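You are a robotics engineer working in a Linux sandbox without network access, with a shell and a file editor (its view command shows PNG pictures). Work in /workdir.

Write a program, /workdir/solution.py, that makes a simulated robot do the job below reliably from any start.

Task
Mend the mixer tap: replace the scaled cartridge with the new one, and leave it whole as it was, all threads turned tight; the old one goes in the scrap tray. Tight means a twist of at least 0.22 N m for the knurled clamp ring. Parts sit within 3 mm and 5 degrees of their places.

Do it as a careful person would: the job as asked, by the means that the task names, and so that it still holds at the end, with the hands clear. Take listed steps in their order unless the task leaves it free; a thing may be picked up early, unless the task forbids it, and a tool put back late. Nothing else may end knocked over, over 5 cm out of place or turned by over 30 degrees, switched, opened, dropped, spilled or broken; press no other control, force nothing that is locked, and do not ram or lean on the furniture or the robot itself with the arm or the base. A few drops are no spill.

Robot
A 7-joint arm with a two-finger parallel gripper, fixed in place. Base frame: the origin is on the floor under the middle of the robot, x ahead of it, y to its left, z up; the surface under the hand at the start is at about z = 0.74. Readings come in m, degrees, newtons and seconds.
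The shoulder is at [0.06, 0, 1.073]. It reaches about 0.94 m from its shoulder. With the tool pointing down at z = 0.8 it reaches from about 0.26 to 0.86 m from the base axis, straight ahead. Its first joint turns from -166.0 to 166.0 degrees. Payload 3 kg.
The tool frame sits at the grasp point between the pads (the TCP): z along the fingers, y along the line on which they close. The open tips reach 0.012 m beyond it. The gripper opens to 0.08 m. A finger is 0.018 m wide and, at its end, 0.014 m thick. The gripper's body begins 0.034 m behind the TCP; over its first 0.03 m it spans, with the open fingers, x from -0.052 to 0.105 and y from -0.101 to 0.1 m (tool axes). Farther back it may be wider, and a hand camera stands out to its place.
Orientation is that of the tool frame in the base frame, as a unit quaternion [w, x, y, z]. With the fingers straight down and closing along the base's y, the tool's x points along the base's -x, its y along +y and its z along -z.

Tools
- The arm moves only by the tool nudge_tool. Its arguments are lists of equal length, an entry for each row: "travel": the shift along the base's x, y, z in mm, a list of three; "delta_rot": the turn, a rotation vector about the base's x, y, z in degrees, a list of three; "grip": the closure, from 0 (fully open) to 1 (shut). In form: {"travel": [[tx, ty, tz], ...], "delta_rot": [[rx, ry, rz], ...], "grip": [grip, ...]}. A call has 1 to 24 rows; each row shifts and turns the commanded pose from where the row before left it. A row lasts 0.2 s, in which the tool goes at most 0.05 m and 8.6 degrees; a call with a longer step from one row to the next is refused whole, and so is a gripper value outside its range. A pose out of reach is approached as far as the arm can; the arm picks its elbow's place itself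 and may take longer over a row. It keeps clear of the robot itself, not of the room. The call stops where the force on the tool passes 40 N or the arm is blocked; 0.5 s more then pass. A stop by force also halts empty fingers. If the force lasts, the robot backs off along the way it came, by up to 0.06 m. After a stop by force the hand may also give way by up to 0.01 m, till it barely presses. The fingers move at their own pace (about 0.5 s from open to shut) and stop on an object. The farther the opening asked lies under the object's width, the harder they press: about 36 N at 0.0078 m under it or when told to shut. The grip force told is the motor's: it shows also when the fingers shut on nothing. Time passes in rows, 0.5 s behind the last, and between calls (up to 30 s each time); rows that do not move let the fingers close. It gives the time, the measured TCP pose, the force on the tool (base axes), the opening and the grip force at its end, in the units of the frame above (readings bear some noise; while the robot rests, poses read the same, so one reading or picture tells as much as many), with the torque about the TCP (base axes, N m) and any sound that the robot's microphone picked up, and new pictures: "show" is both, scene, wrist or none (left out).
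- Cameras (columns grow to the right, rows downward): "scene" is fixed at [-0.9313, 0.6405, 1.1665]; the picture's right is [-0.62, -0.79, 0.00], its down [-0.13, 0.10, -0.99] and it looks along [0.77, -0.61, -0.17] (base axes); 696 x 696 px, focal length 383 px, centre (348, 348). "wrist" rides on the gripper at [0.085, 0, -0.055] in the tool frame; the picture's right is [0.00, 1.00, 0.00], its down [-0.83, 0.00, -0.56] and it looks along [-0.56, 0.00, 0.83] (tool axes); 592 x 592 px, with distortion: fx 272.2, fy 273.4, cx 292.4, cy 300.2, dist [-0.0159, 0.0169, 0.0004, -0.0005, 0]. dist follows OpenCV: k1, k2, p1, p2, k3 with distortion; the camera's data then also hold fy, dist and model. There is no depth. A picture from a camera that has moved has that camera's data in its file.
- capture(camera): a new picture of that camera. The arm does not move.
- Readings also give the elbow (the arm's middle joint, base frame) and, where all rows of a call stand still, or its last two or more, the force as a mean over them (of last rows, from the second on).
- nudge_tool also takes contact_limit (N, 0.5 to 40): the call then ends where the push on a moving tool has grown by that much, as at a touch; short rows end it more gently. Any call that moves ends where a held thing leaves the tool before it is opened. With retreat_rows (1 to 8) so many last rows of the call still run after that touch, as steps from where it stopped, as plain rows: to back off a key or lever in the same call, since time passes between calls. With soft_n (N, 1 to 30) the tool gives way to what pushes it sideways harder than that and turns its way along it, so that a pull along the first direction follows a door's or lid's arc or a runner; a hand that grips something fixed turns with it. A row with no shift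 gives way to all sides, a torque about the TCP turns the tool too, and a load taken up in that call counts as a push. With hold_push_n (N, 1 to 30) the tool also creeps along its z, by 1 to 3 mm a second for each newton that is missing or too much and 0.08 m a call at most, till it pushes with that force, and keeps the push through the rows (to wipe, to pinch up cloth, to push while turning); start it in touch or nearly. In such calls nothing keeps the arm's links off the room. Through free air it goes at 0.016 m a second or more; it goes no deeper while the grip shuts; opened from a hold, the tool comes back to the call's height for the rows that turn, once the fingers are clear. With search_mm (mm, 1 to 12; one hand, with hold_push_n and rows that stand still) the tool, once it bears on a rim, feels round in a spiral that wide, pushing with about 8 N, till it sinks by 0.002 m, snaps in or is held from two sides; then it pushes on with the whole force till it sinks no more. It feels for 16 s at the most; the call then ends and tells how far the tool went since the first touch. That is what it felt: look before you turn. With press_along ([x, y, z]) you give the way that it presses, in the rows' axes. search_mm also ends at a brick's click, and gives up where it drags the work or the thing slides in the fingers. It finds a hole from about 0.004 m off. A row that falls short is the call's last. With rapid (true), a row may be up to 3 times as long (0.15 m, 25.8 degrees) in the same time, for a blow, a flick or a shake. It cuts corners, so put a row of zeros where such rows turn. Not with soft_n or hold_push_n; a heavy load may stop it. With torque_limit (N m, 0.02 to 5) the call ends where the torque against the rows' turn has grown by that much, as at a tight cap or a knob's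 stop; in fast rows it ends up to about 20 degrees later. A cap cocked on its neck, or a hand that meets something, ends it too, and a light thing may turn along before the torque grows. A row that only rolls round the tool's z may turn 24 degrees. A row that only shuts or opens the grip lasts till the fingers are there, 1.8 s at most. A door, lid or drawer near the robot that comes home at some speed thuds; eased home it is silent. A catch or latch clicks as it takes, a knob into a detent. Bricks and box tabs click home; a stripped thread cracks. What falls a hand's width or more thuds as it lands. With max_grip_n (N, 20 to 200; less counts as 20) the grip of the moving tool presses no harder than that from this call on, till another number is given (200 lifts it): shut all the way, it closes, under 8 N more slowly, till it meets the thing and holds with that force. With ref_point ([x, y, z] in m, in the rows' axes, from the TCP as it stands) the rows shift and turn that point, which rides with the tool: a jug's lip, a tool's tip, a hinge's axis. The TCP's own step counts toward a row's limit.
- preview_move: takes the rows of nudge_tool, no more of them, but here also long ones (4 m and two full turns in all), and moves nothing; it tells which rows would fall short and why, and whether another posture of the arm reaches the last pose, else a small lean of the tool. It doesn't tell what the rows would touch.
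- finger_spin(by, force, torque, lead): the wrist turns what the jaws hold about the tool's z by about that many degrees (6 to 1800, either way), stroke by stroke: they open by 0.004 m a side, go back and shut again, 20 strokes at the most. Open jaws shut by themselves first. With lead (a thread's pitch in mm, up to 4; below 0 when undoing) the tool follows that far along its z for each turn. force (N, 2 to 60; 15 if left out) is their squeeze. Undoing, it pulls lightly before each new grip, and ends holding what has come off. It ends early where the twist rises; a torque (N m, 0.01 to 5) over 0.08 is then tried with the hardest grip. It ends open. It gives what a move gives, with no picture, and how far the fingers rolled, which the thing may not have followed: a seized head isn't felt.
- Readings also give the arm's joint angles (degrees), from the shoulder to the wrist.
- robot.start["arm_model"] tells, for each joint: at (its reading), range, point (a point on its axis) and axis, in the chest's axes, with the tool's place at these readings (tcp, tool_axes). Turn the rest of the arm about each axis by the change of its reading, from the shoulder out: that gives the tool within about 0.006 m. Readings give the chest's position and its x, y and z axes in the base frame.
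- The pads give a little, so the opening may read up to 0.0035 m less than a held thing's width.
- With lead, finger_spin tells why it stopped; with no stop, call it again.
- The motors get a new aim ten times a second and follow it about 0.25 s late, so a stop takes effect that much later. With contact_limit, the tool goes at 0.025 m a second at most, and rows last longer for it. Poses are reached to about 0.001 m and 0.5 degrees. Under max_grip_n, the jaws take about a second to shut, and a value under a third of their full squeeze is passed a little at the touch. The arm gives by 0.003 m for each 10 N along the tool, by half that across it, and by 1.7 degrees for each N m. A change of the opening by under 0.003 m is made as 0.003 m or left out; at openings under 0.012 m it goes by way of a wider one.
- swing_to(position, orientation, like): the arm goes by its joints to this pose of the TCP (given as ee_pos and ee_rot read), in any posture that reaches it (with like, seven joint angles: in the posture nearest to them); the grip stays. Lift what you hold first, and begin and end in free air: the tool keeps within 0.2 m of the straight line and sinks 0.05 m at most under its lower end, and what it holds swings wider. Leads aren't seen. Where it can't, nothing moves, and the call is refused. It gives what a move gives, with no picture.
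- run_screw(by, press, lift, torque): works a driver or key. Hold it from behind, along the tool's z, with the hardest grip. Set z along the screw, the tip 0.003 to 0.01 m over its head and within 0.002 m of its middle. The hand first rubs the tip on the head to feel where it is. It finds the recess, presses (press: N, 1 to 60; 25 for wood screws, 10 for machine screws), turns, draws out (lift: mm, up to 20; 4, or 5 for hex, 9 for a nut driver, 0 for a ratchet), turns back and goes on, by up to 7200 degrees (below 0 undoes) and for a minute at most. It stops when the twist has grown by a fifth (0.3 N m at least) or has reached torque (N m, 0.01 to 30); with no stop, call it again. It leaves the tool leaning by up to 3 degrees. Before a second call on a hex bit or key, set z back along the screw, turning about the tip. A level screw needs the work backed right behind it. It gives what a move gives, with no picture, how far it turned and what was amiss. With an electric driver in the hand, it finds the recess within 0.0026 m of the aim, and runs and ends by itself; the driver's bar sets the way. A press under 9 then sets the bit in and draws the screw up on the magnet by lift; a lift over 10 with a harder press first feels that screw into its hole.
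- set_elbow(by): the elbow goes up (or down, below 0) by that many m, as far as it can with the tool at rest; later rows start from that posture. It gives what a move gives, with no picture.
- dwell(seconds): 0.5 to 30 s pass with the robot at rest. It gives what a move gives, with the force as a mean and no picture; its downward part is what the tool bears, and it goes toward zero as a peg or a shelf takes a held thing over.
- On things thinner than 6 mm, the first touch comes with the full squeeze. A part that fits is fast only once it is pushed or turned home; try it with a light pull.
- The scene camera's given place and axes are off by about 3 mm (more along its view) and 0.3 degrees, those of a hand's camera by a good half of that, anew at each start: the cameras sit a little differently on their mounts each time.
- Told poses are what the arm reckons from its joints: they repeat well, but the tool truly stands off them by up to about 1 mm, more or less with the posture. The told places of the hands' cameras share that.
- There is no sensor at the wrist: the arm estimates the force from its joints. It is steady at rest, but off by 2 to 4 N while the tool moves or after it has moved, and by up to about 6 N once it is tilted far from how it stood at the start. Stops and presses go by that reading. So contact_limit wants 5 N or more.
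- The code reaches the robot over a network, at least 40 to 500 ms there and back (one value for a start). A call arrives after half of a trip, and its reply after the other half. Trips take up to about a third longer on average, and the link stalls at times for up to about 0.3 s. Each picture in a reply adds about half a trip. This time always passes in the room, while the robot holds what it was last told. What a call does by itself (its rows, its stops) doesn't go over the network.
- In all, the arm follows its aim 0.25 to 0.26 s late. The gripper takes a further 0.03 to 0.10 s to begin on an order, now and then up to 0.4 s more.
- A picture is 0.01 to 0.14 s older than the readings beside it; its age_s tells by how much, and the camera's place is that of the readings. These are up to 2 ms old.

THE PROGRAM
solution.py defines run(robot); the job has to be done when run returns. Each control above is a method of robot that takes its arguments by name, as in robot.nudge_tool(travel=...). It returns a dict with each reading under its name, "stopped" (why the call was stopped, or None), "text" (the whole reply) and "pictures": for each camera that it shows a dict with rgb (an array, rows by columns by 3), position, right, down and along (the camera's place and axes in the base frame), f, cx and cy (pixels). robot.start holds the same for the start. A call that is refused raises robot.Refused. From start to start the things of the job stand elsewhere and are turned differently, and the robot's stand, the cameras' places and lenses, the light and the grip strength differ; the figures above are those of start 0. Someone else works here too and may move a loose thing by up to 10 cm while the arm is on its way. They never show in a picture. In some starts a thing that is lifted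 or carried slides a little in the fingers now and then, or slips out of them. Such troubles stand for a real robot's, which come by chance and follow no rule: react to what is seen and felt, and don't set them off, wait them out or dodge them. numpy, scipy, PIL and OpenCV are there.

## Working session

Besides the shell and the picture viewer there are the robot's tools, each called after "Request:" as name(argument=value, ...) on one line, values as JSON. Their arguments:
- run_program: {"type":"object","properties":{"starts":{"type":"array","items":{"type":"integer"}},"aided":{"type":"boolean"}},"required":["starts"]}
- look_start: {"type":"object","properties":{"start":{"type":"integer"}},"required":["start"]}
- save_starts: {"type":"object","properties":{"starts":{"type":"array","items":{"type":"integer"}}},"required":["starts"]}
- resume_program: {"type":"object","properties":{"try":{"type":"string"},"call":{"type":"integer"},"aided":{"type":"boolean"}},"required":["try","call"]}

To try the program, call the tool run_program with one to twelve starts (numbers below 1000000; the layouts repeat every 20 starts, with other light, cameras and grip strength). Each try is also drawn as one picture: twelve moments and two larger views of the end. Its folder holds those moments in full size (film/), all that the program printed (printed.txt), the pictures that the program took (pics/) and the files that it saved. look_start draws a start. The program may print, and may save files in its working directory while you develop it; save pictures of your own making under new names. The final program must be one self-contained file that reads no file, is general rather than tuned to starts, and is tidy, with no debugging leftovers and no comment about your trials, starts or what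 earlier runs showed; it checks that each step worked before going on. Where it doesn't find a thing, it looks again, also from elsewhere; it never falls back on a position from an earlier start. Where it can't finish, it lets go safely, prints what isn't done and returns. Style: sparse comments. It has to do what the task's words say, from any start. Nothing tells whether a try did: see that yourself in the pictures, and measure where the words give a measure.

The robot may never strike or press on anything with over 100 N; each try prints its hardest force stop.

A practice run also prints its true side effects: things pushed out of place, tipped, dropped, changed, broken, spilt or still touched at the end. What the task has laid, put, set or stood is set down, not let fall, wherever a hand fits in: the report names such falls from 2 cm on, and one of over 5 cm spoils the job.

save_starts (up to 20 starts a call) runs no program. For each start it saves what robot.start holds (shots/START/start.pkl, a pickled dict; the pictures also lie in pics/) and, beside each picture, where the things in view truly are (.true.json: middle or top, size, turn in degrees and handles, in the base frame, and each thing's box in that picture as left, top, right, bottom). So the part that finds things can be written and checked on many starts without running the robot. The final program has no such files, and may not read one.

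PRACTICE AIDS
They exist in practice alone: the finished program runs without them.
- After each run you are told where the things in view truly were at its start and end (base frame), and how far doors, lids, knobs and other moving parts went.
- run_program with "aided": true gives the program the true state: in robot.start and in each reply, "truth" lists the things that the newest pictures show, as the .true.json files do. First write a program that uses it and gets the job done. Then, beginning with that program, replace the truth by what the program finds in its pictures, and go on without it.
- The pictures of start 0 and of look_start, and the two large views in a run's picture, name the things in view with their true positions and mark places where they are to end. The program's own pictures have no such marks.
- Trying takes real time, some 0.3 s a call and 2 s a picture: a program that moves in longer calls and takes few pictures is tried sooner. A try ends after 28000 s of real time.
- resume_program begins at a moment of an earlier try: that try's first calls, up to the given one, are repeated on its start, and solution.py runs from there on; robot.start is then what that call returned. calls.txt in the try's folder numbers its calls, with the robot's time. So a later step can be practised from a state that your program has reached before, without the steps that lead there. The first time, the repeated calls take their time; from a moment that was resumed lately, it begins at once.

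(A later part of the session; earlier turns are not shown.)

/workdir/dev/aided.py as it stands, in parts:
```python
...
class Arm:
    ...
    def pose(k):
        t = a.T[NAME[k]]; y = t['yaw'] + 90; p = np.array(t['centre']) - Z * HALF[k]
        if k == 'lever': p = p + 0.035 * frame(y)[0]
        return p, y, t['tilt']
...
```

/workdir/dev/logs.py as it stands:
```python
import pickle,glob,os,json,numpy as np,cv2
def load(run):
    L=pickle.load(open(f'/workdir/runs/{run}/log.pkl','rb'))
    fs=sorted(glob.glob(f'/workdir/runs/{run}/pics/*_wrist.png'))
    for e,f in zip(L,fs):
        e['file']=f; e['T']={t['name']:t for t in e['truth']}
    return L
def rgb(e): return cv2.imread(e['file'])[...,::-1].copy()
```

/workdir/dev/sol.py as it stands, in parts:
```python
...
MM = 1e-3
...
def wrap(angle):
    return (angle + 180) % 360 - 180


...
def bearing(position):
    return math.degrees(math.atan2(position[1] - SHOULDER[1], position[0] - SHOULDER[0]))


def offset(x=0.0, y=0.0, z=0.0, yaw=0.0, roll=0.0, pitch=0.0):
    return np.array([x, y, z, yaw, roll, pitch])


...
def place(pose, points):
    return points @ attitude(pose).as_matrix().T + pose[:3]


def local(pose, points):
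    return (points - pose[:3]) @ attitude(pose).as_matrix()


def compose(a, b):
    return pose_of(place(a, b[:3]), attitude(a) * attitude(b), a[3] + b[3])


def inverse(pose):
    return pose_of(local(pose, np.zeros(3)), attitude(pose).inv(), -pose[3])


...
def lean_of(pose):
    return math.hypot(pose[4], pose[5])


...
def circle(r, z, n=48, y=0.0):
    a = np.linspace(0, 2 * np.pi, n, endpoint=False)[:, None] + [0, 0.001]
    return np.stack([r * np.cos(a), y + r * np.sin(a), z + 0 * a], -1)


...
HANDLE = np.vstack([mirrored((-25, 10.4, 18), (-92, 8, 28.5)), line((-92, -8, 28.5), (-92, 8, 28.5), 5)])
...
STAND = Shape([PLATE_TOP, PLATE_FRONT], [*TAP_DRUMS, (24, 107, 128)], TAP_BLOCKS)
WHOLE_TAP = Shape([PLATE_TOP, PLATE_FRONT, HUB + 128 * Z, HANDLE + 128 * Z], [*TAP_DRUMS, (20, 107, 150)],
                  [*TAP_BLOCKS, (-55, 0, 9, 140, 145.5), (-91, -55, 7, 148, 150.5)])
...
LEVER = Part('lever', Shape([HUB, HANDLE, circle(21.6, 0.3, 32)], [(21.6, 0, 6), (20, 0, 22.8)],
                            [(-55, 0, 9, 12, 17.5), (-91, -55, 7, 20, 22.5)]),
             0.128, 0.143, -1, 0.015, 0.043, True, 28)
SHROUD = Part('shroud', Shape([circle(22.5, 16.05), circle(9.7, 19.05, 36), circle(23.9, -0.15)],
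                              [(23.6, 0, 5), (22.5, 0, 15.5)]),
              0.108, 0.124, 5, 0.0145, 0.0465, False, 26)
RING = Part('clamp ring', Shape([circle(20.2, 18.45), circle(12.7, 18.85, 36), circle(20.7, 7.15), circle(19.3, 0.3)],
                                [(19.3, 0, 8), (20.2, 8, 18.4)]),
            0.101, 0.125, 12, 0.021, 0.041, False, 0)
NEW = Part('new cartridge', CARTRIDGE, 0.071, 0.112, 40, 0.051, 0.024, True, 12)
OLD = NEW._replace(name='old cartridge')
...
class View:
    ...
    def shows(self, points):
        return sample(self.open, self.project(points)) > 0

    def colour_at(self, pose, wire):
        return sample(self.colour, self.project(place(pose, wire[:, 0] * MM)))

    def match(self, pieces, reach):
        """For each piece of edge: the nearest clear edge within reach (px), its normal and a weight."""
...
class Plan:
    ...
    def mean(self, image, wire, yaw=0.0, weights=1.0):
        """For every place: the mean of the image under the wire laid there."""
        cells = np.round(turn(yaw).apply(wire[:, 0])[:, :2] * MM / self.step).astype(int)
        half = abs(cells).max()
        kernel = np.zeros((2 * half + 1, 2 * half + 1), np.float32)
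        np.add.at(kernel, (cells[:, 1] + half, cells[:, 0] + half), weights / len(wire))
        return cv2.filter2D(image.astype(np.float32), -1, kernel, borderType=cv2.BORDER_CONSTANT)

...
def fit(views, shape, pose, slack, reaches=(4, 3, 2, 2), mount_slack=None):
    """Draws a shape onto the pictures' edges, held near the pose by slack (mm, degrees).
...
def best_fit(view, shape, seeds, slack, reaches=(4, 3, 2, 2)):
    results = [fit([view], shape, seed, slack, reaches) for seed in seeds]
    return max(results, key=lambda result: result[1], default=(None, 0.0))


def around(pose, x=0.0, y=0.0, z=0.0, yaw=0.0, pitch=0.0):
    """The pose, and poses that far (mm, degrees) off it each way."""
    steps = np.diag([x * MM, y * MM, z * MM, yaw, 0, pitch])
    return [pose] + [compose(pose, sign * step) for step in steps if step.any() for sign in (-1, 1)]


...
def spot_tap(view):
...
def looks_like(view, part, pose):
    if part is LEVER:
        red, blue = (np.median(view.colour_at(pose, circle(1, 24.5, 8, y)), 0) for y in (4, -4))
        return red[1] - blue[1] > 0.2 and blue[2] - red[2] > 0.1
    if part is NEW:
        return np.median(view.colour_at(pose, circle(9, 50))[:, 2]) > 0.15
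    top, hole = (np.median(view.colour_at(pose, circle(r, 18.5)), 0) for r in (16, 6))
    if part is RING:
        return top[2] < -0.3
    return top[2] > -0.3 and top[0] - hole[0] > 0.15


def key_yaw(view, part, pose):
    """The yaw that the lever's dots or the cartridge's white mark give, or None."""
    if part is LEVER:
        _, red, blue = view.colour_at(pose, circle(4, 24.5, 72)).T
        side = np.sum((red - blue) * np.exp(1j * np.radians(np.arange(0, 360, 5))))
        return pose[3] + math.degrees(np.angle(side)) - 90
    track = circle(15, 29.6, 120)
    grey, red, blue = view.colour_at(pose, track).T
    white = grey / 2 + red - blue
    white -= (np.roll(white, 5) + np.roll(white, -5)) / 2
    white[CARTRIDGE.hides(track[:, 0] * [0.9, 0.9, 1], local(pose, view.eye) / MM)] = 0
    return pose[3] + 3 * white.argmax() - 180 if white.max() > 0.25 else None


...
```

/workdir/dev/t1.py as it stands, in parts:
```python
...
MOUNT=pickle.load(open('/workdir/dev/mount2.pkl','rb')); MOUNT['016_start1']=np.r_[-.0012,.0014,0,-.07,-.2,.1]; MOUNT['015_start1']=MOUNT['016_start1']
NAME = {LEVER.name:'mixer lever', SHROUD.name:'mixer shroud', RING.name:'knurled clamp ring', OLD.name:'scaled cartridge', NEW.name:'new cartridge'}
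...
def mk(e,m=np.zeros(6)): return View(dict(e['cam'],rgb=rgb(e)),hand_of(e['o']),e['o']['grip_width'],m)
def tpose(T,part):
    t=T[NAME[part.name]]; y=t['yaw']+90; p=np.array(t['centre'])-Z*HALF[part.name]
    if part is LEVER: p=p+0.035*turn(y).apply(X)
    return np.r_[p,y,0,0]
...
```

View /tmp/a.png

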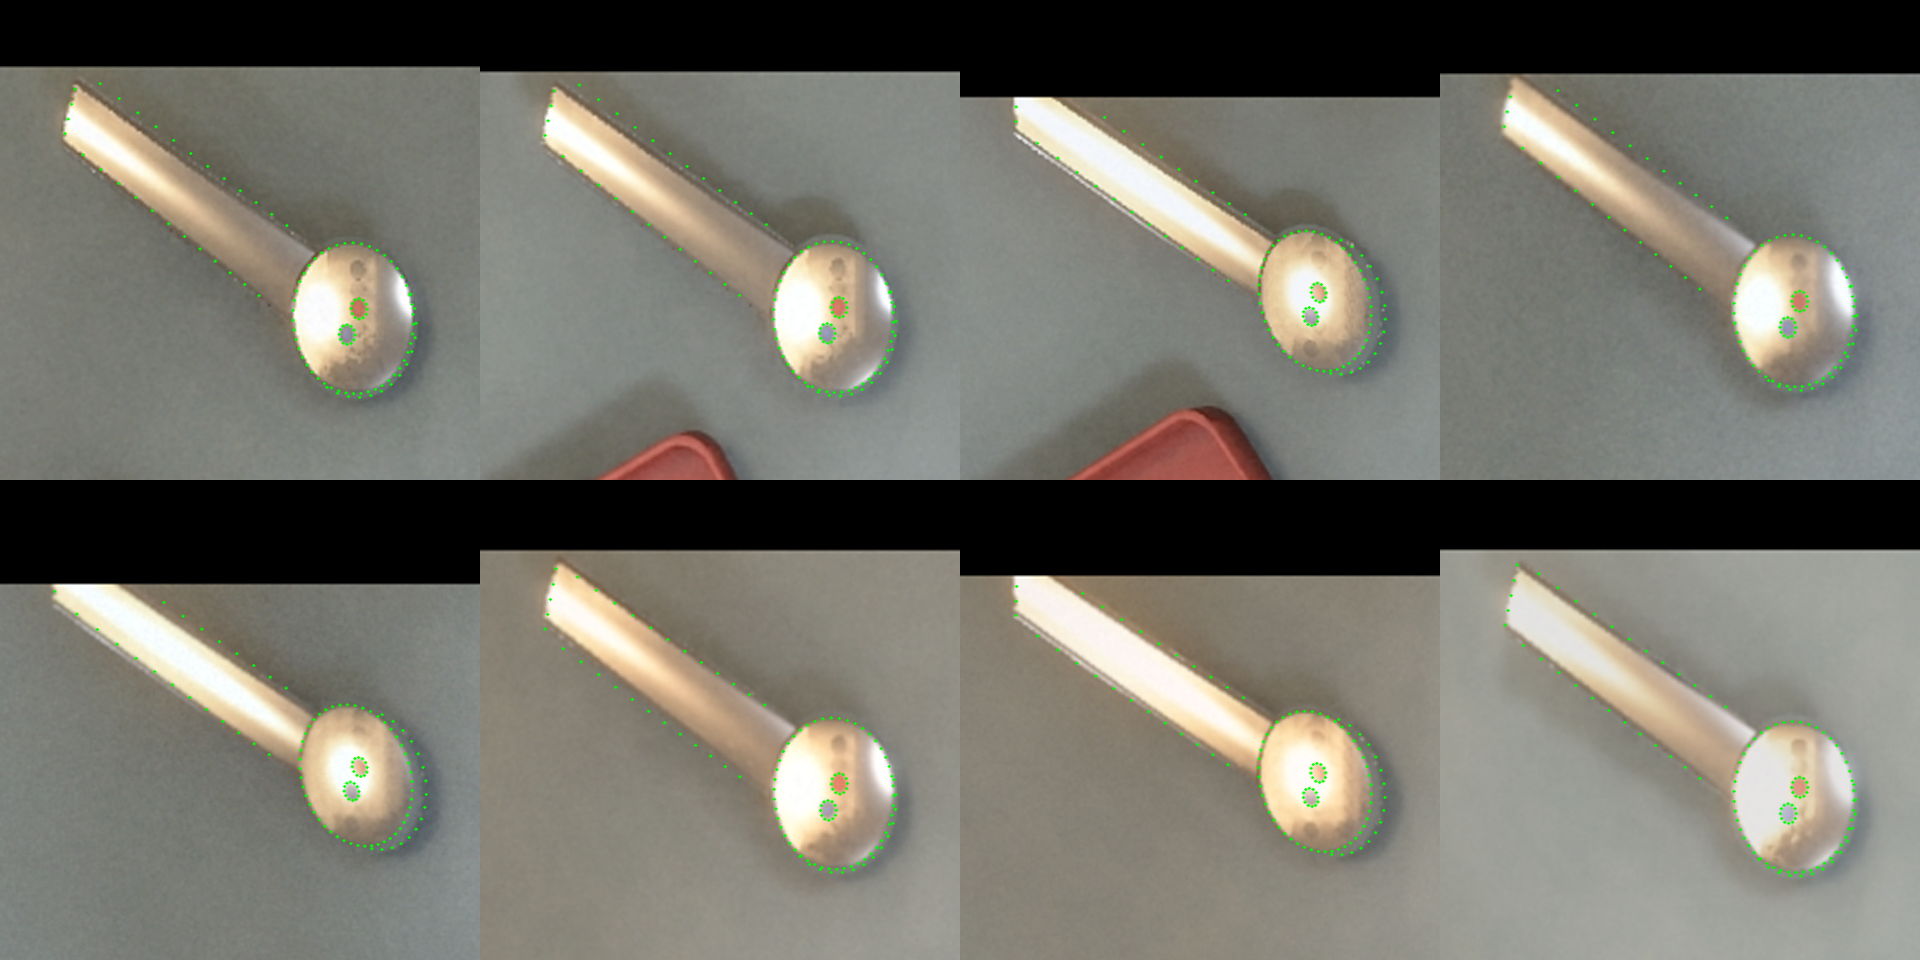

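```bash
cd /workdir; python3 - <<'E'
s=open('dev/sol.py').read()
s=s.replace('''        return red[1] - blue[1] > 0.2 and blue[2] - red[2] > 0.1
''','''        return red[1] - blue[1] + blue[2] - red[2] > 0.15
''')
s=s.replace('''    """The yaw that the lever's dots or the cartridge's white mark give, or None."""
    if part is LEVER:
        _, red, blue = view.colour_at(pose, circle(4, 24.5, 72)).T
        side = np.sum((red - blue) * np.exp(1j * np.radians(np.arange(0, 360, 5))))
        return pose[3] + math.degrees(np.angle(side)) - 90
''','''    """The yaw that the lever's handle or the cartridge's white mark gives, or None."""
    if part is LEVER:
        handles = [place(compose(pose, offset(yaw=yaw)), HANDLE * MM) for yaw in range(0, 360, 2)]
        met = np.array([np.mean(view.match(handle, 1)[2] * view.shows(handle[:, 0])) for handle in handles])
        return pose[3] + 2 * met.argmax() if met.max() > 0.35 else None
''')
open('dev/sol.py','w').write(s)
E
cd dev; cat > t5.py <<'E'
from t1 import *
P=dict(lever=LEVER,shroud=SHROUD,ring=RING,new=NEW,old=OLD)
for run in list(MOUNT)[:4]:
    L=load(run); T={}
    for i,e in enumerate(L):
        T.update({k:t for k,t in e['T'].items() if 'centre' in t})
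        k=e['tag'].split()
        if k[0] in('lifted','low','up','over','aligned','home') and e['o']['grip_width']>0.01:
            part=P[k[1]]; v=mk(e,MOUNT[run]); tp=tpose(T,part); t0=time.time()
            nominal=compose(v.hand,offset(z=-part.grip))
            seeds=around(nominal,3,0,3,6*part.keyed,4)
            res=[fit([v],part.shape,s,(2,2,2,4*part.keyed,2,2)) for s in seeds]
            p,s=max(res,key=lambda r:r[1])
            h=compose(inverse(v.hand),p); ht=compose(inverse(v.hand),tp)
            print(run[4:],i,e['tag'].ljust(15),'sup %.2f'%s,'held',np.r_[h[:3]*1000,h[3:]].round(1),'err',np.r_[(h-ht)[:3]*1000,wrap(h[3]-ht[3])*part.keyed].round(1),'tilt',T[NAME[part.name]]['tilt'],'%.1f'%lean_of(p),'%.1fs'%(time.time()-t0))
E
python3 t5.py | sort -k4,4 -s; python3 t3.py | grep lever
```

```text
start3 11 lifted lever    sup 0.79 held [ -1.1  -0.5 -15.3  -0.3  -0.1   0.4] err [ 0.2 -0.6 -0.1 -0.1] tilt 0 0.2 0.1s
start3 12 low lever       sup 0.81 held [ -1.7   0.1 -15.9  -0.3  -0.1   0.2] err [-0.4 -0.  -0.6 -0.2] tilt 0 0.5 0.1s
start5 11 lifted lever    sup 0.85 held [ -0.4   0.1 -15.3  -0.   -0.2   0.3] err [ 0.3 -0.3  0.3 -0. ] tilt 0 0.2 0.0s
start5 12 low lever       sup 0.83 held [ -0.8  -0.7 -15.2  -0.1  -0.3   0.1] err [ 0.2 -0.9 -0.1 -0. ] tilt 0 0.6 0.1s
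start5 76 up lever        sup 0.72 held [ -1.7  -0.8 -15.3   0.4  -0.3   0.3] err [ 1.  -1.2 -0.5 -0.7] tilt 0 0.2 0.1s
start5 77 over lever      sup 0.83 held [ -2.2   0.4 -14.6   0.7  -0.2   0.2] err [ 0.4 -0.7  0.9 -0.1] tilt 0 0.3 0.1s
start5 80 aligned lever   sup 0.81 held [ -2.1   0.  -15.3   0.7  -0.2   0.3] err [ 0.1 -0.2 -0.4 -0.1] tilt 0 0.2 0.1s
start5 81 home lever      sup 0.84 held [ -1.9   0.2 -14.6   0.7   0.1  -1.5] err [0.6 0.4 0.1 0.2] tilt 0 0.3 0.0s
start9 11 lifted lever    sup 0.78 held [ -0.4   0.3 -15.   -0.    0.1   0.3] err [ 0.4 -0.4  0.8 -0. ] tilt 0 0.3 0.1s
start9 12 low lever       sup 0.77 held [ -0.1  -0.6 -15.   -0.3  -0.   -0.2] err [ 0.8 -0.7  0.2 -0. ] tilt 0 0.4 0.1s
start9 77 up lever        sup 0.84 held [  1.9  -0.4 -14.4  -0.4  -0.1   0.7] err [-0.8 -0.   0.4 -0.2] tilt 0 0.5 0.1s
start9 78 over lever      sup 0.76 held [  2.4   0.5 -15.1  -0.1   0.1   0.3] err [ 0.5 -0.1  0.2  0.4] tilt 0 0.1 0.1s
start9 81 aligned lever   sup 0.77 held [  2.1   0.4 -15.4  -0.3   0.1   0.6] err [ 0.3 -0.8  0.2 -0.1] tilt 0 0.1 0.1s
start9 82 home lever      sup 0.73 held [  2.    0.3 -15.3  -0.3   0.1   1.7] err [ 0.3 -0.6  0.1  0.4] tilt 0 0.2 0.1s
start12 11 lifted lever    sup 0.77 held [ -2.7   0.5 -15.1   0.1  -0.3   0.5] err [-1.   0.8  0.7  0.1] tilt 0 0.3 0.1s
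start12 12 low lever       sup 0.80 held [ -2.4   1.4 -15.5   0.7  -0.4   0.5] err [-0.8  0.6  0.2  0.4] tilt 0 0.6 0.1s
start12 75 up lever        sup 0.81 held [ -0.3   0.6 -14.4   0.4  -0.3   0.3] err [-0.5  0.9  0.5  0.2] tilt 0 0.5 0.1s
start12 76 over lever      sup 0.79 held [ -0.8   0.6 -14.4   0.8   0.1   0.2] err [-1.   0.3  0.8 -0.1] tilt 0 0.3 0.1s
start12 79 aligned lever   sup 0.79 held [ -1.    0.5 -14.6   0.6  -0.    0.3] err [-1.   1.1  0.1  0.3] tilt 0 0.2 0.1s
start12 80 home lever      sup 0.77 held [ -1.    0.2 -14.6   0.6  -0.1   0. ] err [-0.6 -0.1  0.2 -0.2] tilt 0 0.2 0.1s
start3 37 up new          sup 0.74 held [  1.7   2.1 -47.7   0.1   1.4   0.7] err [ 1.3  1.7 -0.8 -0.1] tilt 1 1.4 0.1s
start3 38 over new        sup 0.75 held [  2.2   0.6 -47.9   0.2   1.3   1.2] err [ 1.6  0.4 -1.5  0.2] tilt 1 1.5 0.1s
start3 41 aligned new     sup 0.77 held [  1.9   0.3 -47.5  -0.3   1.2   1.1] err [ 1.6 -0.  -0.3 -0.4] tilt 1 1.5 0.1s
start3 42 home new        sup 0.35 held [  0.5   0.4 -48.5   0.2   1.2   1. ] err [ 0.1  0.5 -2.2  0.1] tilt 1 1.4 0.1s
start5 37 up new          sup 0.74 held [  2.1   0.3 -49.2  -0.5  -1.2   1.1] err [ 1.6 -0.2 -1.2 -0.7] tilt 1 1.7 0.1s
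start5 38 over new        sup 0.74 held [  2.   -0.5 -49.    0.1  -1.1   1.6] err [ 1.4 -0.7 -1.2 -0.1] tilt 1 2.0 0.1s
start5 41 aligned new     sup 0.75 held [  1.8  -0.4 -49.3  -0.1  -1.2   1.6] err [ 1.4 -0.5 -0.9 -0.3] tilt 1 1.9 0.1s
start5 42 home new        sup 0.49 held [  1.9  -0.7 -49.2  -1.5  -1.2   1.5] err [ 1.9 -0.9 -0.7 -1.8] tilt 1 0.6 0.1s
start9 37 up new          sup 0.69 held [  1.9   0.6 -50.4   0.5   0.2   1.3] err [ 1.8 -0.5 -1.1  0.5] tilt 0 1.2 0.1s
start9 38 over new        sup 0.75 held [  1.7  -0.3 -49.9   0.5   0.1   1.6] err [ 1.3  0.  -0.3  0.2] tilt 0 1.4 0.1s
start9 41 aligned new     sup 0.73 held [  1.1   0.  -49.9  -0.    0.1   2.1] err [ 1.2 -0.4 -0.5 -0.3] tilt 0 1.9 0.1s
start9 42 home new        sup 0.48 held [  2.3  -0.1 -49.8   0.5  -0.1   0.9] err [ 1.8 -0.8 -0.3  0.1] tilt 1 1.5 0.1s
start12 37 up new          sup 0.74 held [  2.5   1.5 -48.   -0.    1.9   0.6] err [1.2 1.6 0.1 0.2] tilt 2 2.1 0.1s
start12 38 over new        sup 0.76 held [  1.    1.4 -48.5   0.2   1.8   1.5] err [-0.3  1.  -0.1 -0.3] tilt 2 2.3 0.1s
start12 41 aligned new     sup 0.77 held [  0.9   1.6 -48.2  -0.    1.8   1.4] err [-0.6  1.1 -0.2  0.1] tilt 2 2.4 0.1s
start12 42 home new        sup 0.46 held [  0.9   0.8 -48.1  -2.5   1.    1.5] err [-0.   0.2 -0.1 -2.3] tilt 2 1.9 0.1s
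start3 30 lifted old      sup 0.66 held [ -0.4  -0.1 -51.6  -7.8   0.3   0.8] err [ 1.1 -0.7 -0.6  0.3] tilt 0 1.1 0.1s
start3 31 low old         sup 0.70 held [ -0.9  -0.5 -51.9  -8.1   0.    1. ] err [ 1.4  0.  -1.1 -0.8] tilt 0 1.0 0.1s
start5 30 lifted old      sup 0.69 held [ -0.4  -0.7 -50.5  -1.5  -1.    1.2] err [ 0.9 -0.3 -1.1 -0.5] tilt 1 1.6 0.1s
start5 31 low old         sup 0.71 held [ -0.9   0.1 -50.8  -1.9  -0.9   1.4] err [ 1.5 -0.3 -1.4 -0.4] tilt 1 1.5 0.1s
start9 30 lifted old      sup 0.65 held [  0.2   0.  -50.   -0.7   0.1   2. ] err [ 0.9 -0.2 -0.2 -0.5] tilt 0 1.9 0.1s
start9 31 low old         sup 0.68 held [  1.3   0.6 -50.7   0.3   0.1   1.4] err [11.1  0.4 -1.7  0.5] tilt 15 13.4 0.1s
start12 30 lifted old      sup 0.67 held [ -2.5   0.1 -51.2   1.2   0.1   1.3] err [-0.3  0.2 -1.   0.3] tilt 0 1.4 0.1s
start12 31 low old         sup 0.66 held [ -1.4  -0.1 -51.3   1.5   0.1   1.1] err [ 9.5 -0.2 -1.6  0.1] tilt 15 14.1 0.1s
start3 24 lifted ring     sup 0.69 held [  0.6   1.  -21.5  -0.    0.6  -2.7] err [-0.1  0.6 -0.6  0. ] tilt 0 2.7 0.0s
start3 25 low ring        sup 0.82 held [  1.   -0.8 -21.6  -0.    0.1  -1.8] err [ 1.1 -0.2 -0.5  0. ] tilt 0 1.8 0.0s
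start3 48 up ring         sup 0.79 held [  0.1  -0.4 -22.7   0.    0.4  -2. ] err [ 1.7 -0.  -1.4  0. ] tilt 0 2.0 0.0s
start3 49 over ring       sup 0.81 held [ -0.7  -0.6 -22.3   0.    0.3  -1.3] err [ 0.8 -0.5 -0.7  0. ] tilt 0 1.3 0.0s
start3 52 aligned ring    sup 0.82 held [ -0.8  -0.8 -21.9   0.    0.1  -0.9] err [ 0.3  0.  -0.6  0. ] tilt 0 1.0 0.0s
start3 53 home ring       sup 0.69 held [  0.3  -0.4 -22.3   0.    0.1  -1.7] err [ 1.2 -0.4 -0.8  0. ] tilt 0 1.7 0.0s
start5 24 lifted ring     sup 0.75 held [  1.7   0.  -20.9  -0.    0.5  -2.4] err [ 1.   0.6 -0.4  0. ] tilt 0 2.3 0.0s
start5 25 low ring        sup 0.82 held [  2.7   0.1 -20.6   0.    0.4  -1. ] err [ 1.1 -0.4 -0.5  0. ] tilt 0 0.8 0.0s
start5 48 up ring         sup 0.80 held [  1.3   0.  -21.9   0.    0.5  -1.4] err [ 1.8  0.1 -0.5  0. ] tilt 0 1.4 0.0s
start5 49 over ring       sup 0.81 held [  1.2   0.2 -21.8   0.    0.3  -2.3] err [ 1.9  0.3 -0.2  0. ] tilt 0 2.2 0.0s
start5 52 aligned ring    sup 0.82 held [  0.7   0.  -21.1   0.    0.1  -1.3] err [ 0.8 -0.1 -0.7  0. ] tilt 0 1.3 0.0s
start5 53 home ring       sup 0.69 held [  0.9   0.3 -21.4   0.    0.1  -1.7] err [ 0.4 -0.1 -0.3  0. ] tilt 0 1.8 0.0s
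start9 24 lifted ring     sup 0.66 held [  1.1  -0.5 -21.   -0.   -0.1  -2.4] err [ 0.9  0.2 -0.8  0. ] tilt 0 2.7 0.0s
start9 25 low ring        sup 0.79 held [  1.5   0.  -21.4   0.    0.1  -1.5] err [ 1.4 -0.3 -0.1  0. ] tilt 0 1.7 0.0s
start9 48 up ring         sup 0.77 held [  3.2  -0.1 -20.3   0.    0.1  -2.1] err [ 1.5 -0.  -1.3  0. ] tilt 0 2.0 0.0s
start9 49 over ring       sup 0.78 held [  2.9  -0.1 -20.4   0.   -0.   -1.8] err [ 1.2 -0.4 -0.9  0. ] tilt 0 1.8 0.0s
start9 52 aligned ring    sup 0.77 held [  1.2  -0.3 -19.6   0.   -0.1  -0.2] err [-0.  -0.5  0.7  0. ] tilt 0 0.1 0.0s
start9 53 home ring       sup 0.61 held [  2.9   0.1 -20.9  -0.   -0.1  -1.5] err [ 1.7 -0.7 -0.9  0. ] tilt 0 1.6 0.0s
start12 24 lifted ring     sup 0.62 held [  2.8   0.6 -21.   -0.    1.   -2. ] err [ 1.9  0.6 -1.   0. ] tilt 0 2.1 0.0s
start12 25 low ring        sup 0.79 held [  0.9   0.4 -21.1   0.    0.7  -2.1] err [0.1 0.7 0.2 0. ] tilt 0 2.2 0.0s
start12 48 up ring         sup 0.78 held [  0.1   0.2 -21.8  -0.    0.3  -2.4] err [ 0.6  0.6 -0.6  0. ] tilt 0 2.3 0.0s
start12 49 over ring       sup 0.80 held [ -0.3  -0.1 -21.5   0.    0.2  -2.1] err [ 0.2  0.9 -0.5  0. ] tilt 0 2.0 0.0s
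start12 52 aligned ring    sup 0.81 held [ -0.7   0.3 -21.3   0.    0.3  -1.9] err [ 0.1  1.1 -0.2  0. ] tilt 0 1.8 0.0s
start12 53 home ring       sup 0.70 held [ -0.8  -0.1 -21.    0.   -1.   -1.7] err [-0.2  0.3 -0.   0. ] tilt 0 1.8 0.0s
start3 16 lifted shroud   sup 0.84 held [ -0.6  -0.9 -12.4   0.   -0.2  -0.6] err [ 0.1 -0.5 -1.1  0. ] tilt 0 0.5 0.0s
start3 17 low shroud      sup 0.81 held [ -0.9  -0.2 -12.7   0.    0.2  -0.2] err [ 0.3  0.3 -0.4  0. ] tilt 0 0.4 0.0s
start5 16 lifted shroud   sup 0.78 held [  0.    0.2 -13.   -0.    0.1  -0.3] err [ 1.  -0.1 -0.6 -0. ] tilt 0 0.6 0.0s
start5 17 low shroud      sup 0.83 held [ -0.4   0.1 -12.8   0.    0.    0. ] err [ 0.8  0.4 -0.4 -0. ] tilt 0 0.1 0.0s
start5 64 up shroud       sup 0.81 held [  1.3  -0.2 -12.3   0.   -0.   -0.4] err [ 0.9 -0.4  0.  -0. ] tilt 0 0.4 0.0s
start5 65 over shroud     sup 0.79 held [  1.3   0.6 -12.6  -0.    0.2  -0.5] err [ 1.   0.2 -1.1 -0. ] tilt 0 0.5 0.0s
start5 68 aligned shroud  sup 0.79 held [  1.   -0.2 -12.2  -0.    0.5  -0.3] err [ 0.5 -0.1  0.1 -0. ] tilt 0 0.5 0.0s
start5 70 home shroud     sup 0.60 held [  1.1   0.4 -13.    0.    0.2   0.6] err [ 0.1  0.3 -0.5  0. ] tilt 0 0.6 0.0s
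start9 16 lifted shroud   sup 0.53 held [  1.7  -0.  -12.5  -0.   -0.2   2.7] err [ 2.2 -0.1 -2.3  0. ] tilt 0 2.7 0.0s
start9 17 low shroud      sup 0.82 held [-0.5 -0.3 -9.9 -0.   0.2  0.2] err [ 0.4 -0.3  0.3  0. ] tilt 0 0.2 0.0s
start9 65 up shroud       sup 0.77 held [  0.1  -0.5 -12.4   0.   -0.2  -0.5] err [ 0.  -0.2 -0.4  0. ] tilt 0 0.5 0.0s
start9 66 over shroud     sup 0.76 held [ -0.4   0.6 -12.9   0.    0.   -0.9] err [ 0.5 -0.1  0.1  0. ] tilt 0 1.0 0.0s
start9 69 aligned shroud  sup 0.79 held [ -0.2  -0.1 -12.8   0.   -0.3  -0.2] err [ 0.3 -0.6 -0.6  0. ] tilt 0 0.4 0.0s
start9 71 home shroud     sup 0.75 held [  0.2  -0.2 -11.2   0.   -0.1  -2.8] err [ 1.1  0.  -0.6  0. ] tilt 3 3.6 0.0s
start12 16 lifted shroud   sup 0.77 held [ -2.    0.2 -12.4   0.    0.2  -0.6] err [-0.8  0.8 -0.5 -0. ] tilt 0 0.6 0.0s
start12 17 low shroud      sup 0.83 held [ -2.3   0.6 -12.2   0.    0.2  -0.1] err [-1.   0.7 -0.4 -0. ] tilt 0 0.3 0.0s
start12 63 up shroud       sup 0.74 held [ -0.1   0.1 -12.1   0.   -0.2  -0.4] err [-0.8  0.4  0.2  0. ] tilt 0 0.5 0.0s
start12 64 over shroud     sup 0.81 held [ -0.8   0.1 -12.1  -0.    0.2  -0.4] err [-0.8  0.1  0.3  0. ] tilt 0 0.6 0.0s
start12 67 aligned shroud  sup 0.73 held [ -0.3   0.2 -12.3  -0.    0.2  -0.1] err [-0.4  0.2 -0.2  0. ] tilt 0 0.4 0.0s
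start12 69 home shroud     sup 0.58 held [  3.    0.2 -13.7  -0.    0.1  -2. ] err [ 3.3  0.7 -2.3  0. ] tilt 0 2.7 0.0s
017_start3 13 parked lever lever 111 [ 0.72  0.2  -0.38 -0.54] sup 0.79 0.5s
017_start5 13 parked lever lever 111 [ 0.1  -0.61 -0.17 -0.12] sup 0.78 0.4s
017_start5 72 far lever lever 111 [-0.39 -1.6  -6.04 -1.26] sup 0.77 0.5s
017_start5 73 approach lever lever 111 [ 0.58 -0.61 -0.68  0.62] sup 0.77 0.4s
017_start5 74 approach lever lever 111 [ 0.07 -0.6  -0.19 -0.01] sup 0.76 0.5s
017_start9 13 parked lever lever 111 [ 0.22  0.62 -0.12  0.04] sup 0.73 0.4s
017_start9 73 far lever lever 109 [ 0.87 -0.16 -3.95 -1.06] sup 0.68 0.5s
017_start9 74 approach lever lever 111 [-0.03  0.41 -0.33  0.56] sup 0.72 0.4s
017_start9 75 approach lever lever 111 [0.41 0.16 0.35 0.06] sup 0.69 0.5s
017_start12 13 parked lever lever 111 [-1.07 -0.16  0.3   0.02] sup 0.75 0.4s
017_start12 71 far lever lever 113 [-0.25 -0.49 -4.39 -1.09] sup 0.74 0.4s
017_start12 72 approach lever lever 111 [-0.89  0.21  0.03  0.55] sup 0.71 0.4s
017_start12 73 approach lever lever 111 [-0.98 -0.06  0.38 -0.14] sup 0.73 0.4s
016_start1 13 parked lever lever 111 [-0.96 -0.07 -1.61  0.21] sup 0.74 0.5s
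015_start1 13 parked lever lever 111 [-1.7  -0.21 -1.54  0.05] sup 0.74 0.4s
```

```bash
cd /workdir/dev; cat > t6.py <<'E'
from t1 import *
P=dict(lever=LEVER,shroud=SHROUD,ring=RING,new=NEW,old=OLD)
R={}
for run in list(MOUNT)[:4]:
    L=load(run); T={}
    for i,e in enumerate(L):
        T.update({k:t for k,t in e['T'].items() if 'centre' in t})
        k=e['tag'].split()
        if k[0] in('lifted','over','align','aligned') and e['o']['grip_width']>0.01:
            part=P[k[1]]; v=mk(e,MOUNT[run]); tp=tpose(T,part)
            c=tpose(L[1]['T'],SHROUD); c[2]=.74
            st,ss=best_fit(v,STAND,around(c,2,2),(2,2,0.3,2,0,0))
            ref=tpose(T,NEW) if (i>43 and k[1]!='new') else c
            nominal=compose(v.hand,offset(z=-part.grip))
            seeds=around(nominal,3,0,3,6*part.keyed,0)
            for lean in (0.1,0.5,2):
                p,s=best_fit(v,part.shape,seeds,(2,2,2,4*part.keyed,lean,lean))
                a=local(v.hand,p[:3])-local(v.hand,st[:3]); b=local(v.hand,tp[:3])-local(v.hand,ref[:3])
                h=compose(inverse(v.hand),p)
                R.setdefault((k[1],lean),[]).append(np.r_[(a-b)*1000,s,h[4:],ss,(local(v.hand,p[:3])-local(v.hand,tp[:3]))*1000,(local(v.hand,st[:3])-local(v.hand,ref[:3]))[:2]*1000])
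for k,r in R.items(): r=np.array(r); print(k,len(r),'\n   med',np.median(r,0),'\n   std',r.std(0))
E
python3 t6.py
```

```text
('lever', 0.1) 16 
   med [-1.1  -0.14 71.15  0.76 -0.01  0.04  0.74  0.21 -0.09  0.52  0.86  0.11] 
   std [ 0.74  0.6  30.72  0.04  0.01  0.03  0.02  0.57  0.51  0.43  1.    0.38]
('lever', 0.5) 16 
   med [-1.09 -0.17 71.17  0.77 -0.05  0.23  0.74  0.15 -0.09  0.45  0.86  0.11] 
   std [ 0.75  0.6  30.73  0.04  0.09  0.16  0.02  0.58  0.5   0.42  1.    0.38]
('lever', 2) 16 
   med [-1.08 -0.18 71.18  0.78 -0.07  0.26  0.74  0.17 -0.1   0.29  0.86  0.11] 
   std [ 0.78  0.61 30.72  0.04  0.16  0.22  0.02  0.54  0.51  0.42  1.    0.38]
('shroud', 0.1) 16 
   med [-0.87 -0.11 70.83  0.78  0.   -0.01  0.87  0.19 -0.07 -0.23  1.23  0.07] 
   std [ 1.17  0.46 31.21  0.1   0.01  0.01  0.02  1.04  0.39  0.7   1.08  0.36]
('shroud', 0.5) 16 
   med [-0.73 -0.13 70.77  0.78  0.06 -0.18  0.87  0.22 -0.07 -0.29  1.23  0.07] 
   std [ 1.11  0.47 31.21  0.1   0.1   0.21  0.02  0.98  0.4   0.68  1.08  0.36]
('shroud', 2) 16 
   med [-0.63 -0.11 70.67  0.78  0.12 -0.36  0.87  0.29 -0.05 -0.39  1.23  0.07] 
   std [ 0.97  0.49 31.18  0.07  0.22  0.78  0.02  0.88  0.42  0.65  1.08  0.36]
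('ring', 0.1) 20 
   med [-1.39  0.2  70.94  0.75  0.   -0.02  0.88  0.07  0.09 -0.03  1.28 -0.03] 
   std [ 0.39  0.47 28.42  0.06  0.01  0.02  0.02  0.52  0.5   0.4   0.58  0.63]
('ring', 0.5) 20 
   med [-1.26  0.24 70.77  0.77  0.06 -0.44  0.88  0.21  0.12 -0.11  1.28 -0.03] 
   std [ 0.46  0.48 28.33  0.06  0.07  0.41  0.02  0.55  0.51  0.39  0.58  0.63]
('ring', 2) 20 
   med [-0.7   0.26 70.46  0.79  0.17 -1.56  0.88  0.61  0.09 -0.51  1.28 -0.03] 
   std [ 0.53  0.49 28.45  0.05  0.29  0.58  0.02  0.63  0.53  0.45  0.58  0.63]
('old', 0.1) 4 
   med [ 1.17 -0.45 -0.37  0.62  0.01  0.01  0.88  1.33 -0.12 -0.49  0.18  0.21] 
   std [0.35 0.43 0.37 0.04 0.04 0.   0.01 0.67 0.4  0.36 0.63 0.53]
('old', 0.5) 4 
   med [ 1.13 -0.47 -0.5   0.66  0.1   0.31  0.88  1.39 -0.23 -0.62  0.18  0.21] 
   std [0.29 0.48 0.4  0.02 0.48 0.11 0.01 0.61 0.28 0.41 0.63 0.53]
('old', 2) 4 
   med [ 0.75 -0.49 -0.66  0.67  0.11  1.27  0.88  0.99 -0.27 -0.78  0.18  0.21] 
   std [0.27 0.51 0.45 0.02 0.52 0.25 0.01 0.56 0.31 0.44 0.63 0.53]
('new', 0.1) 16 
   med [ 1.79 -0.15 -0.28  0.61  0.03  0.02  0.88  2.23 -0.14 -0.32  0.49  0.19] 
   std [0.41 0.44 0.31 0.05 0.05 0.01 0.02 0.82 0.33 0.34 0.71 0.66]
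('new', 0.5) 16 
   med [ 1.28  0.32 -0.18  0.73  0.58  0.69  0.88  1.79 -0.18 -0.17  0.49  0.19] 
   std [0.36 0.65 0.35 0.02 0.95 0.09 0.02 0.78 0.54 0.39 0.71 0.66]
('new', 2) 16 
   med [ 0.75  0.54 -0.42  0.75  0.71  1.45  0.88  1.43 -0.02 -0.39  0.49  0.19] 
   std [0.35 0.78 0.34 0.02 1.16 0.23 0.02 0.81 0.71 0.37 0.71 0.66]
```

```bash
cd /workdir/dev; cat > t7.py <<'E'
from t1 import *
for s in range(20):
    d=pickle.load(open(f'/workdir/shots/{s}/start.pkl','rb')); T={}
    for c in ['scene','wrist']:
        for t in json.load(open(f'/workdir/shots/{s}/pics/000_{c}.true.json'))['things']:
            if 'centre' in t or t['name'] not in T: T[t['name']]=t
    c=tpose(T,SHROUD) if 'mixer shroud' in T else tpose(T,LEVER); c[2]=.74
    r=lambda p: np.hypot(p[0]-.06,p[1])
    n=T.get('new cartridge'); t=T.get('scrap tray'); t=None if t is None else np.array(t.get('centre',t.get('top')))
    print(s,'tap r %.2f yaw-bear %.0f start-bear %.0f'%(r(c),wrap(c[3]-bearing(c)),wrap(bearing(d['ee_pos'])-bearing(c))), 'start',np.round([r(d['ee_pos']),d['ee_pos'][2]],2),
      'new',None if n is None else ('r %.2f'%r(n['centre']),local(c,np.array(n['centre'])).round(2),round(wrap(n['yaw']+90-bearing(n['centre'])))),'tray',None if t is None else ('%.2f'%r(t),local(c,t).round(2)))
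print(T.keys())
for run in MOUNT:
    L=load(run); v=mk(L[1]); p=spot_tap(v); vs=[mk(e) for e in L[4:9]]; t0=time.time()
    q,s=fit(vs,WHOLE_TAP,p,(3,3,1,2,0,0),(8,6,4,3,2,2),np.array([2*MM]*3+[.25]*3)); c=tpose(L[1]['T'],SHROUD); c[2]=.74
    print(run,'%.2f'%s,np.r_[(q-c)[:3]*1000,wrap(q[3]-c[3])],np.r_[vs[0].mount[:3]*1000,vs[0].mount[3:]],np.r_[MOUNT[run][:3]*1000,MOUNT[run][3:]],'%.1f'%(time.time()-t0))
E
python3 t7.py
```

```text
0 tap r 0.67 yaw-bear 17 start-bear 29 start [0.51 1.11] new ('r 0.50', array([-0.14,  0.23,  0.03]), 85) tray None
1 tap r 0.72 yaw-bear 18 start-bear -44 start [0.49 1.1 ] new ('r 0.61', array([-0.08,  0.23,  0.04]), -30) tray ('0.81', array([-0.01, -0.22,  0.  ]))
2 tap r 0.66 yaw-bear 12 start-bear -38 start [0.44 1.08] new ('r 0.62', array([-0.03,  0.23,  0.04]), -119) tray ('0.73', array([-0.04, -0.26,  0.  ]))
3 tap r 0.64 yaw-bear 22 start-bear 45 start [0.47 1.09] new ('r 0.53', array([-0.06,  0.24,  0.04]), 161) tray ('0.74', array([-0.04, -0.25,  0.  ]))
4 tap r 0.60 yaw-bear 27 start-bear -35 start [0.5  1.18] new ('r 0.40', array([-0.14,  0.31,  0.03]), 126) tray ('0.71', array([-0.05, -0.25,  0.  ]))
5 tap r 0.64 yaw-bear 31 start-bear -17 start [0.48 1.13] new ('r 0.44', array([-0.11,  0.32,  0.04]), -58) tray ('0.72', array([-0.07, -0.22,  0.  ]))
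6 tap r 0.64 yaw-bear 32 start-bear 22 start [0.36 1.15] new ('r 0.45', array([-0.1 ,  0.28,  0.04]), -170) tray ('0.74', array([-0.06, -0.22,  0.  ]))
7 tap r 0.63 yaw-bear 18 start-bear 50 start [0.39 1.11] new ('r 0.54', array([-0.08,  0.36,  0.03]), 62) tray ('0.66', array([-0.11, -0.25,  0.  ]))
8 tap r 0.62 yaw-bear 28 start-bear 37 start [0.46 1.18] new ('r 0.48', array([-0.06,  0.27,  0.04]), -108) tray ('0.73', array([-0.07, -0.26,  0.  ]))
9 tap r 0.73 yaw-bear 28 start-bear -29 start [0.43 1.1 ] new ('r 0.53', array([-0.12,  0.34,  0.03]), -20) tray ('0.88', array([-0.01, -0.27,  0.  ]))
10 tap r 0.62 yaw-bear 28 start-bear 2 start [0.38 1.15] new ('r 0.48', array([-0.06,  0.29,  0.04]), -178) tray ('0.72', array([-0.1 , -0.27,  0.  ]))
11 tap r 0.62 yaw-bear 28 start-bear -18 start [0.35 1.1 ] new ('r 0.48', array([-0.07,  0.23,  0.04]), 13) tray ('0.75', array([-0.05, -0.28,  0.  ]))
12 tap r 0.71 yaw-bear 24 start-bear 12 start [0.44 1.08] new ('r 0.61', array([-0.04,  0.27,  0.04]), -177) tray ('0.82', array([-0.01, -0.22,  0.  ]))
13 tap r 0.63 yaw-bear 18 start-bear 34 start [0.45 1.16] new ('r 0.53', array([-0.08,  0.33,  0.03]), 14) tray ('0.69', array([-0.04, -0.23,  0.  ]))
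14 tap r 0.66 yaw-bear 26 start-bear -25 start [0.42 1.17] new ('r 0.55', array([-0.05,  0.22,  0.04]), 100) tray ('0.76', array([-0.07, -0.25,  0.  ]))
15 tap r 0.63 yaw-bear 18 start-bear 36 start [0.53 1.11] new ('r 0.45', array([-0.14,  0.22,  0.03]), -146) tray ('0.69', array([-0.08, -0.27,  0.  ]))
16 tap r 0.69 yaw-bear 21 start-bear -13 start [0.38 1.16] new ('r 0.60', array([-0.04,  0.24,  0.04]), -80) tray ('0.79', array([-0.05, -0.27,  0.  ]))
17 tap r 0.67 yaw-bear 17 start-bear -35 start [0.37 1.17] new ('r 0.53', array([-0.12,  0.25,  0.03]), 8) tray ('0.72', array([-0.06, -0.22,  0.  ]))
18 tap r 0.66 yaw-bear 26 start-bear 24 start [0.51 1.18] new ('r 0.56', array([-0.04,  0.29,  0.04]), -5) tray ('0.79', array([-0.  , -0.22,  0.  ]))
19 tap r 0.69 yaw-bear 21 start-bear -47 start [0.43 1.14] new ('r 0.55', array([-0.09,  0.24,  0.04]), 104) tray ('0.73', array([-0.11, -0.25,  0.  ]))
dict_keys(['new cartridge', 'mixer shroud', 'mixer lever', 'scrap tray'])
017_start3 0.75 [ 0.11 -0.35  0.41  0.24] [ 0.61 -1.82  0.5   0.05 -0.06 -0.03] [ 1.08 -1.8   1.32 -0.03  0.11 -0.21] 0.1
017_start5 0.77 [ 0.58 -0.09 -0.02  0.12] [ 0.43  0.66  0.38 -0.13 -0.05 -0.04] [ 0.66  0.56  0.43 -0.08  0.04 -0.18] 0.1
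017_start9 0.75 [ 0.63 -0.45  0.51  0.2 ] [ 1.53 -0.9   2.    0.08  0.21  0.19] [ 1.64 -1.29  2.03  0.14  0.25  0.1 ] 0.1
017_start12 0.75 [-1.11 -0.5  -0.23  0.17] [-1.03  1.07 -0.38 -0.1  -0.03 -0.04] [-0.85  0.68 -0.61  0.16  0.01 -0.08] 0.1
016_start1 0.73 [-1.46 -0.33 -0.57 -0.03] [-0.93  2.18 -1.27 -0.16 -0.08 -0.06] [-1.2   1.4   0.   -0.07 -0.2   0.1 ] 0.1
015_start1 0.73 [-1.52 -0.33 -0.53  0.02] [-0.92  2.34 -1.13 -0.2  -0.07 -0.05] [-1.2   1.4   0.   -0.07 -0.2   0.1 ] 0.1
```

View /workdir/start0/pics/000_scene.png

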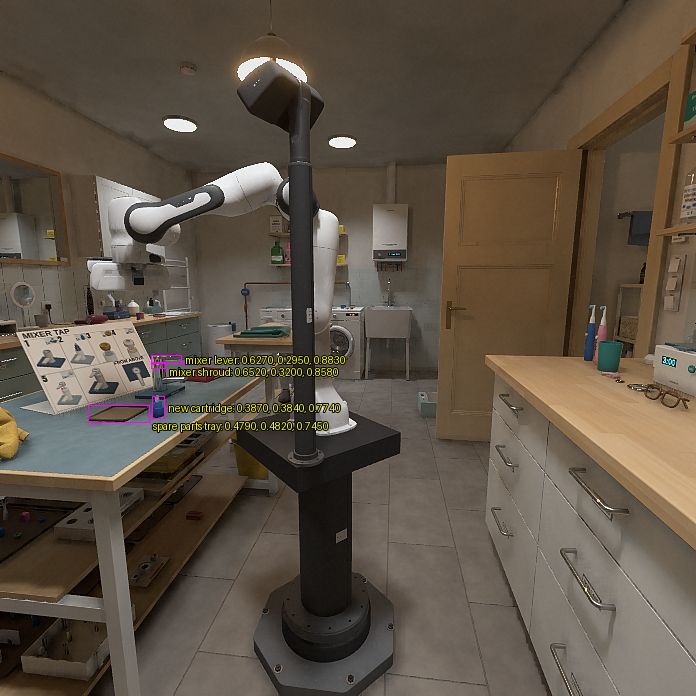

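```bash
cd /workdir; grep -n "preview_move\|finger_spin" dev/*.py | cut -c1-260; grep -h -i "spin\|rolled\|fall short\|in reach" runs/*/printed.txt | cut -c1-400 | head -30; grep -h "tight \|free \|stroke.*\[0" runs/017*/printed.txt runs/014*/printed.txt| grep -v rose | cut -c1-170
```

```text
dev/e10.py:26:        o = robot.preview_move(travel=[list((t - a.p)*1000)], delta_rot=[list((down(0, p) * a.R.inv()).as_rotvec(degrees=True))], grip=[0.4])
dev/e3.py:8:        o = a.take(robot.finger_spin(by=-360, force=20, lead=-1.5)); a.say('spin'); extra(o)
dev/e7.py:18:        o = a.take(robot.finger_spin(by=720, force=20, lead=1.5, torque=0.3)); a.say('spin'); extra(o)
spin t=78.0 [0.6536 0.3181 0.8636] yaw -134.4 F [1.4, 1.0, 0.8] T [-0.15, 0.19, 0.02] w 0.0612 gf 0.1 j7 -181.3  
   > mean force: [1.51, 1.01, 1.04] | stops so far: 1, the hardest at 45 N | fingers rolled: -360.0 | strokes: 3
spin t=113.0 [0.6536 0.3178 0.8648] yaw -134.7 F [2.2, 1.4, 0.3] T [-0.22, 0.13, 0.21] w 0.0615 gf 0.0 j7 -179.2  
   > mean force: [2.2, 1.32, 0.3] | stops so far: 1, the hardest at 45 N | fingers rolled: -360.0 | strokes: 3
spin t=147.6 [0.6532 0.3172 0.8656] yaw -134.6 F [3.3, 2.9, 0.4] T [-0.33, 0.18, 0.0] w 0.0615 gf 0.0 j7 -178.1  
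   > mean force: [3.32, 2.92, 0.39] | stops so far: 1, the hardest at 45 N | fingers rolled: -360.0 | strokes: 3
spin t=166.3 [0.6535 0.317  0.8713] yaw -114.5 F [0.5, 1.3, -2.6] T [-0.16, 0.07, -0.02] w 0.0405 gf 17.8 j7 -196.3 STOP it has come off its thread and is still held
   > stops so far: 1, the hardest at 45 N | fingers rolled: -200.0 | strokes: 2 | stopped: it has come off its thread and is still held
spin t=335.7 [0.6533 0.3181 0.8642] yaw 44.8 F [1.2, 1.8, 1.0] T [-0.31, 0.0, -0.13] w 0.0615 gf 0.1 j7 -9.2  
   > mean force: [1.18, 1.73, 1.03] | fingers rolled: 720.0 | strokes: 6
spin t=373.7 [0.6531 0.3176 0.862 ] yaw 84.8 F [1.0, 2.5, -2.2] T [-0.3, -0.04, 0.01] w 0.0621 gf 0.1 j7 -45.6 STOP the twist at the wrist rose to the torque asked for
   > mean force: [0.76, 2.52, -1.9] | fingers rolled: 375.0 | strokes: 5 | stopped: the twist at the wrist rose to the torque asked for
0.86 0 {'stopped': None, 'every row is in reach': ''}
0.9 0 {'stopped': None, 'would fall short': 'row 1 (row 1: the arm is stretched; short by 0.046 m and 3.0 degrees; no clear posture reaches the last pose from here)'}
0.9 20 {'stopped': None, 'every row is in reach': ''}
0.93 30 {'stopped': None, 'every row is in reach': ''}
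0.95 40 {'stopped': None, 'every row is in reach': ''}
every row is in reach
spin t=121 [0.2848 0.6875 0.8681] yaw 269.9 F [-0.3, 1.1, 0.3] w 0.0615 gf 0.1
spin t=194 [0.2838 0.687  0.8731] yaw 146.6 F [-0.3, 0.3, 0.9] w 0.0612 gf 0.1
spin t=274 [0.2895 0.6845 0.8778] yaw 68.2 F [-0.7, 0.8, 0.1] w 0.0234 gf 16.4
   stroke 129 ring (array([0.723 , 0.249 , 0.8445]), 157.0, 0) [0.7226 0.2485 0.8662] [-3.5, -2.2, 3.9] -0.01
   stroke 409 ring (array([0.723 , 0.249 , 0.8435]), 245.0, 0) [0.7226 0.2484 0.8634] [-8.3, -6.1, 4.0] -0.06
   stroke 689 ring (array([0.723 , 0.249 , 0.8425]), -34.0, 0) [0.7223 0.2512 0.8614] [0.8, -1.8, -0.5] 0.12
   stroke 780 ring (array([0.723 , 0.249 , 0.8425]), 235.0, 0) [0.7234 0.2479 0.8603] [1.4, 0.9, 1.7] 0.1
   free [-0.1, 0.07, 0.08, 0.07, -0.01, 0.0, 0.03, -0.01] 0.016250000000000004
   tight [-0.08, 0.02, -0.27, -0.03, -0.12, -0.1, 0.05, 0.0, 0.04, 0.01] -0.048
   stroke 134 ring (array([0.652 , 0.249 , 0.8445]), 167.0, 0) [0.6521 0.2486 0.8667] [-0.9, 0.4, 3.1] 0.14
   stroke 415 ring (array([0.652 , 0.249 , 0.8435]), 247.0, 0) [0.6522 0.2505 0.8627] [-3.2, -1.3, 0.3] -0.05
   stroke 696 ring (array([0.652 , 0.249 , 0.8425]), -31.0, 0) [0.6524 0.2495 0.8611] [-4.4, -0.7, 2.2] -0.04
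   stroke 976 ring (array([0.653 , 0.249 , 0.8415]), 50.0, 0) [0.6525 0.2497 0.8602] [-6.5, -1.7, 5.9] -0.08
   stroke 976 ring (array([0.653 , 0.249 , 0.8415]), 49.0, 0) [0.6531 0.249  0.8583] [-1.2, -0.1, 0.6] 0.2
   free [0.05, -0.02, -0.04, -0.02, 0.0, -0.05, 0.02, 0.04] -0.0025
   tight [-0.02, 0.08, 0.09, 0.0, 0.04, 0.02, 0.09, 0.04, -0.04, -0.07] 0.023
   stroke 690 ring (array([ 0.213 , -0.617 ,  0.8425]), 235.0, 0) [ 0.2133 -0.6166  0.8609] [0.0, -0.7, 3.1] 0.1
   stroke 974 ring (array([ 0.214 , -0.617 ,  0.8415]), -46.0, 0) [ 0.2135 -0.6153  0.8587] [0.1, -0.9, -0.3] 0.38
   free [-0.06, 0.01, -0.02, -0.03, -0.07, 0.1, 0.08, 0.06] 0.00875
   tight [0.02, -0.13, -0.16, -0.13, -0.18, -0.18, -0.11, 0.04, 0.0, 0.19] -0.06400000000000002
   stroke 125 ring (array([0.758 , 0.214 , 0.8445]), 161.0, 0) [0.7582 0.2146 0.8651] [5.4, 4.9, 2.5] 0.12
   stroke 405 ring (array([0.758 , 0.214 , 0.8435]), 243.0, 0) [0.7588 0.2107 0.8617] [6.3, 5.2, 0.1] -0.03
   stroke 685 ring (array([0.759 , 0.214 , 0.8425]), -38.0, 0) [0.7591 0.2112 0.8611] [6.9, 5.0, 1.5] 0.02
   stroke 694 ring (array([0.76  , 0.214 , 0.8425]), -40.0, 0) [0.7551 0.2121 0.858 ] [-2.4, -0.1, -0.4] -0.04
   stroke 975 ring (array([0.76  , 0.214 , 0.8415]), 40.0, 0) [0.7603 0.2128 0.8625] [-0.6, 2.2, 1.9] 0.11
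   stroke 1119 ring (array([0.76  , 0.214 , 0.8405]), 264.0, 0) [0.7591 0.2117 0.8609] [-0.3, 1.7, -0.1] -0.56
   free [-0.18, -0.13, -0.08, -0.03, 0.07, 0.09, -0.08, -0.08] -0.0525
   tight [0.87, 0.8, 0.6, 0.51, 0.23, 0.12, -0.28, 0.66, 0.67, 0.34] 0.45199999999999996
```

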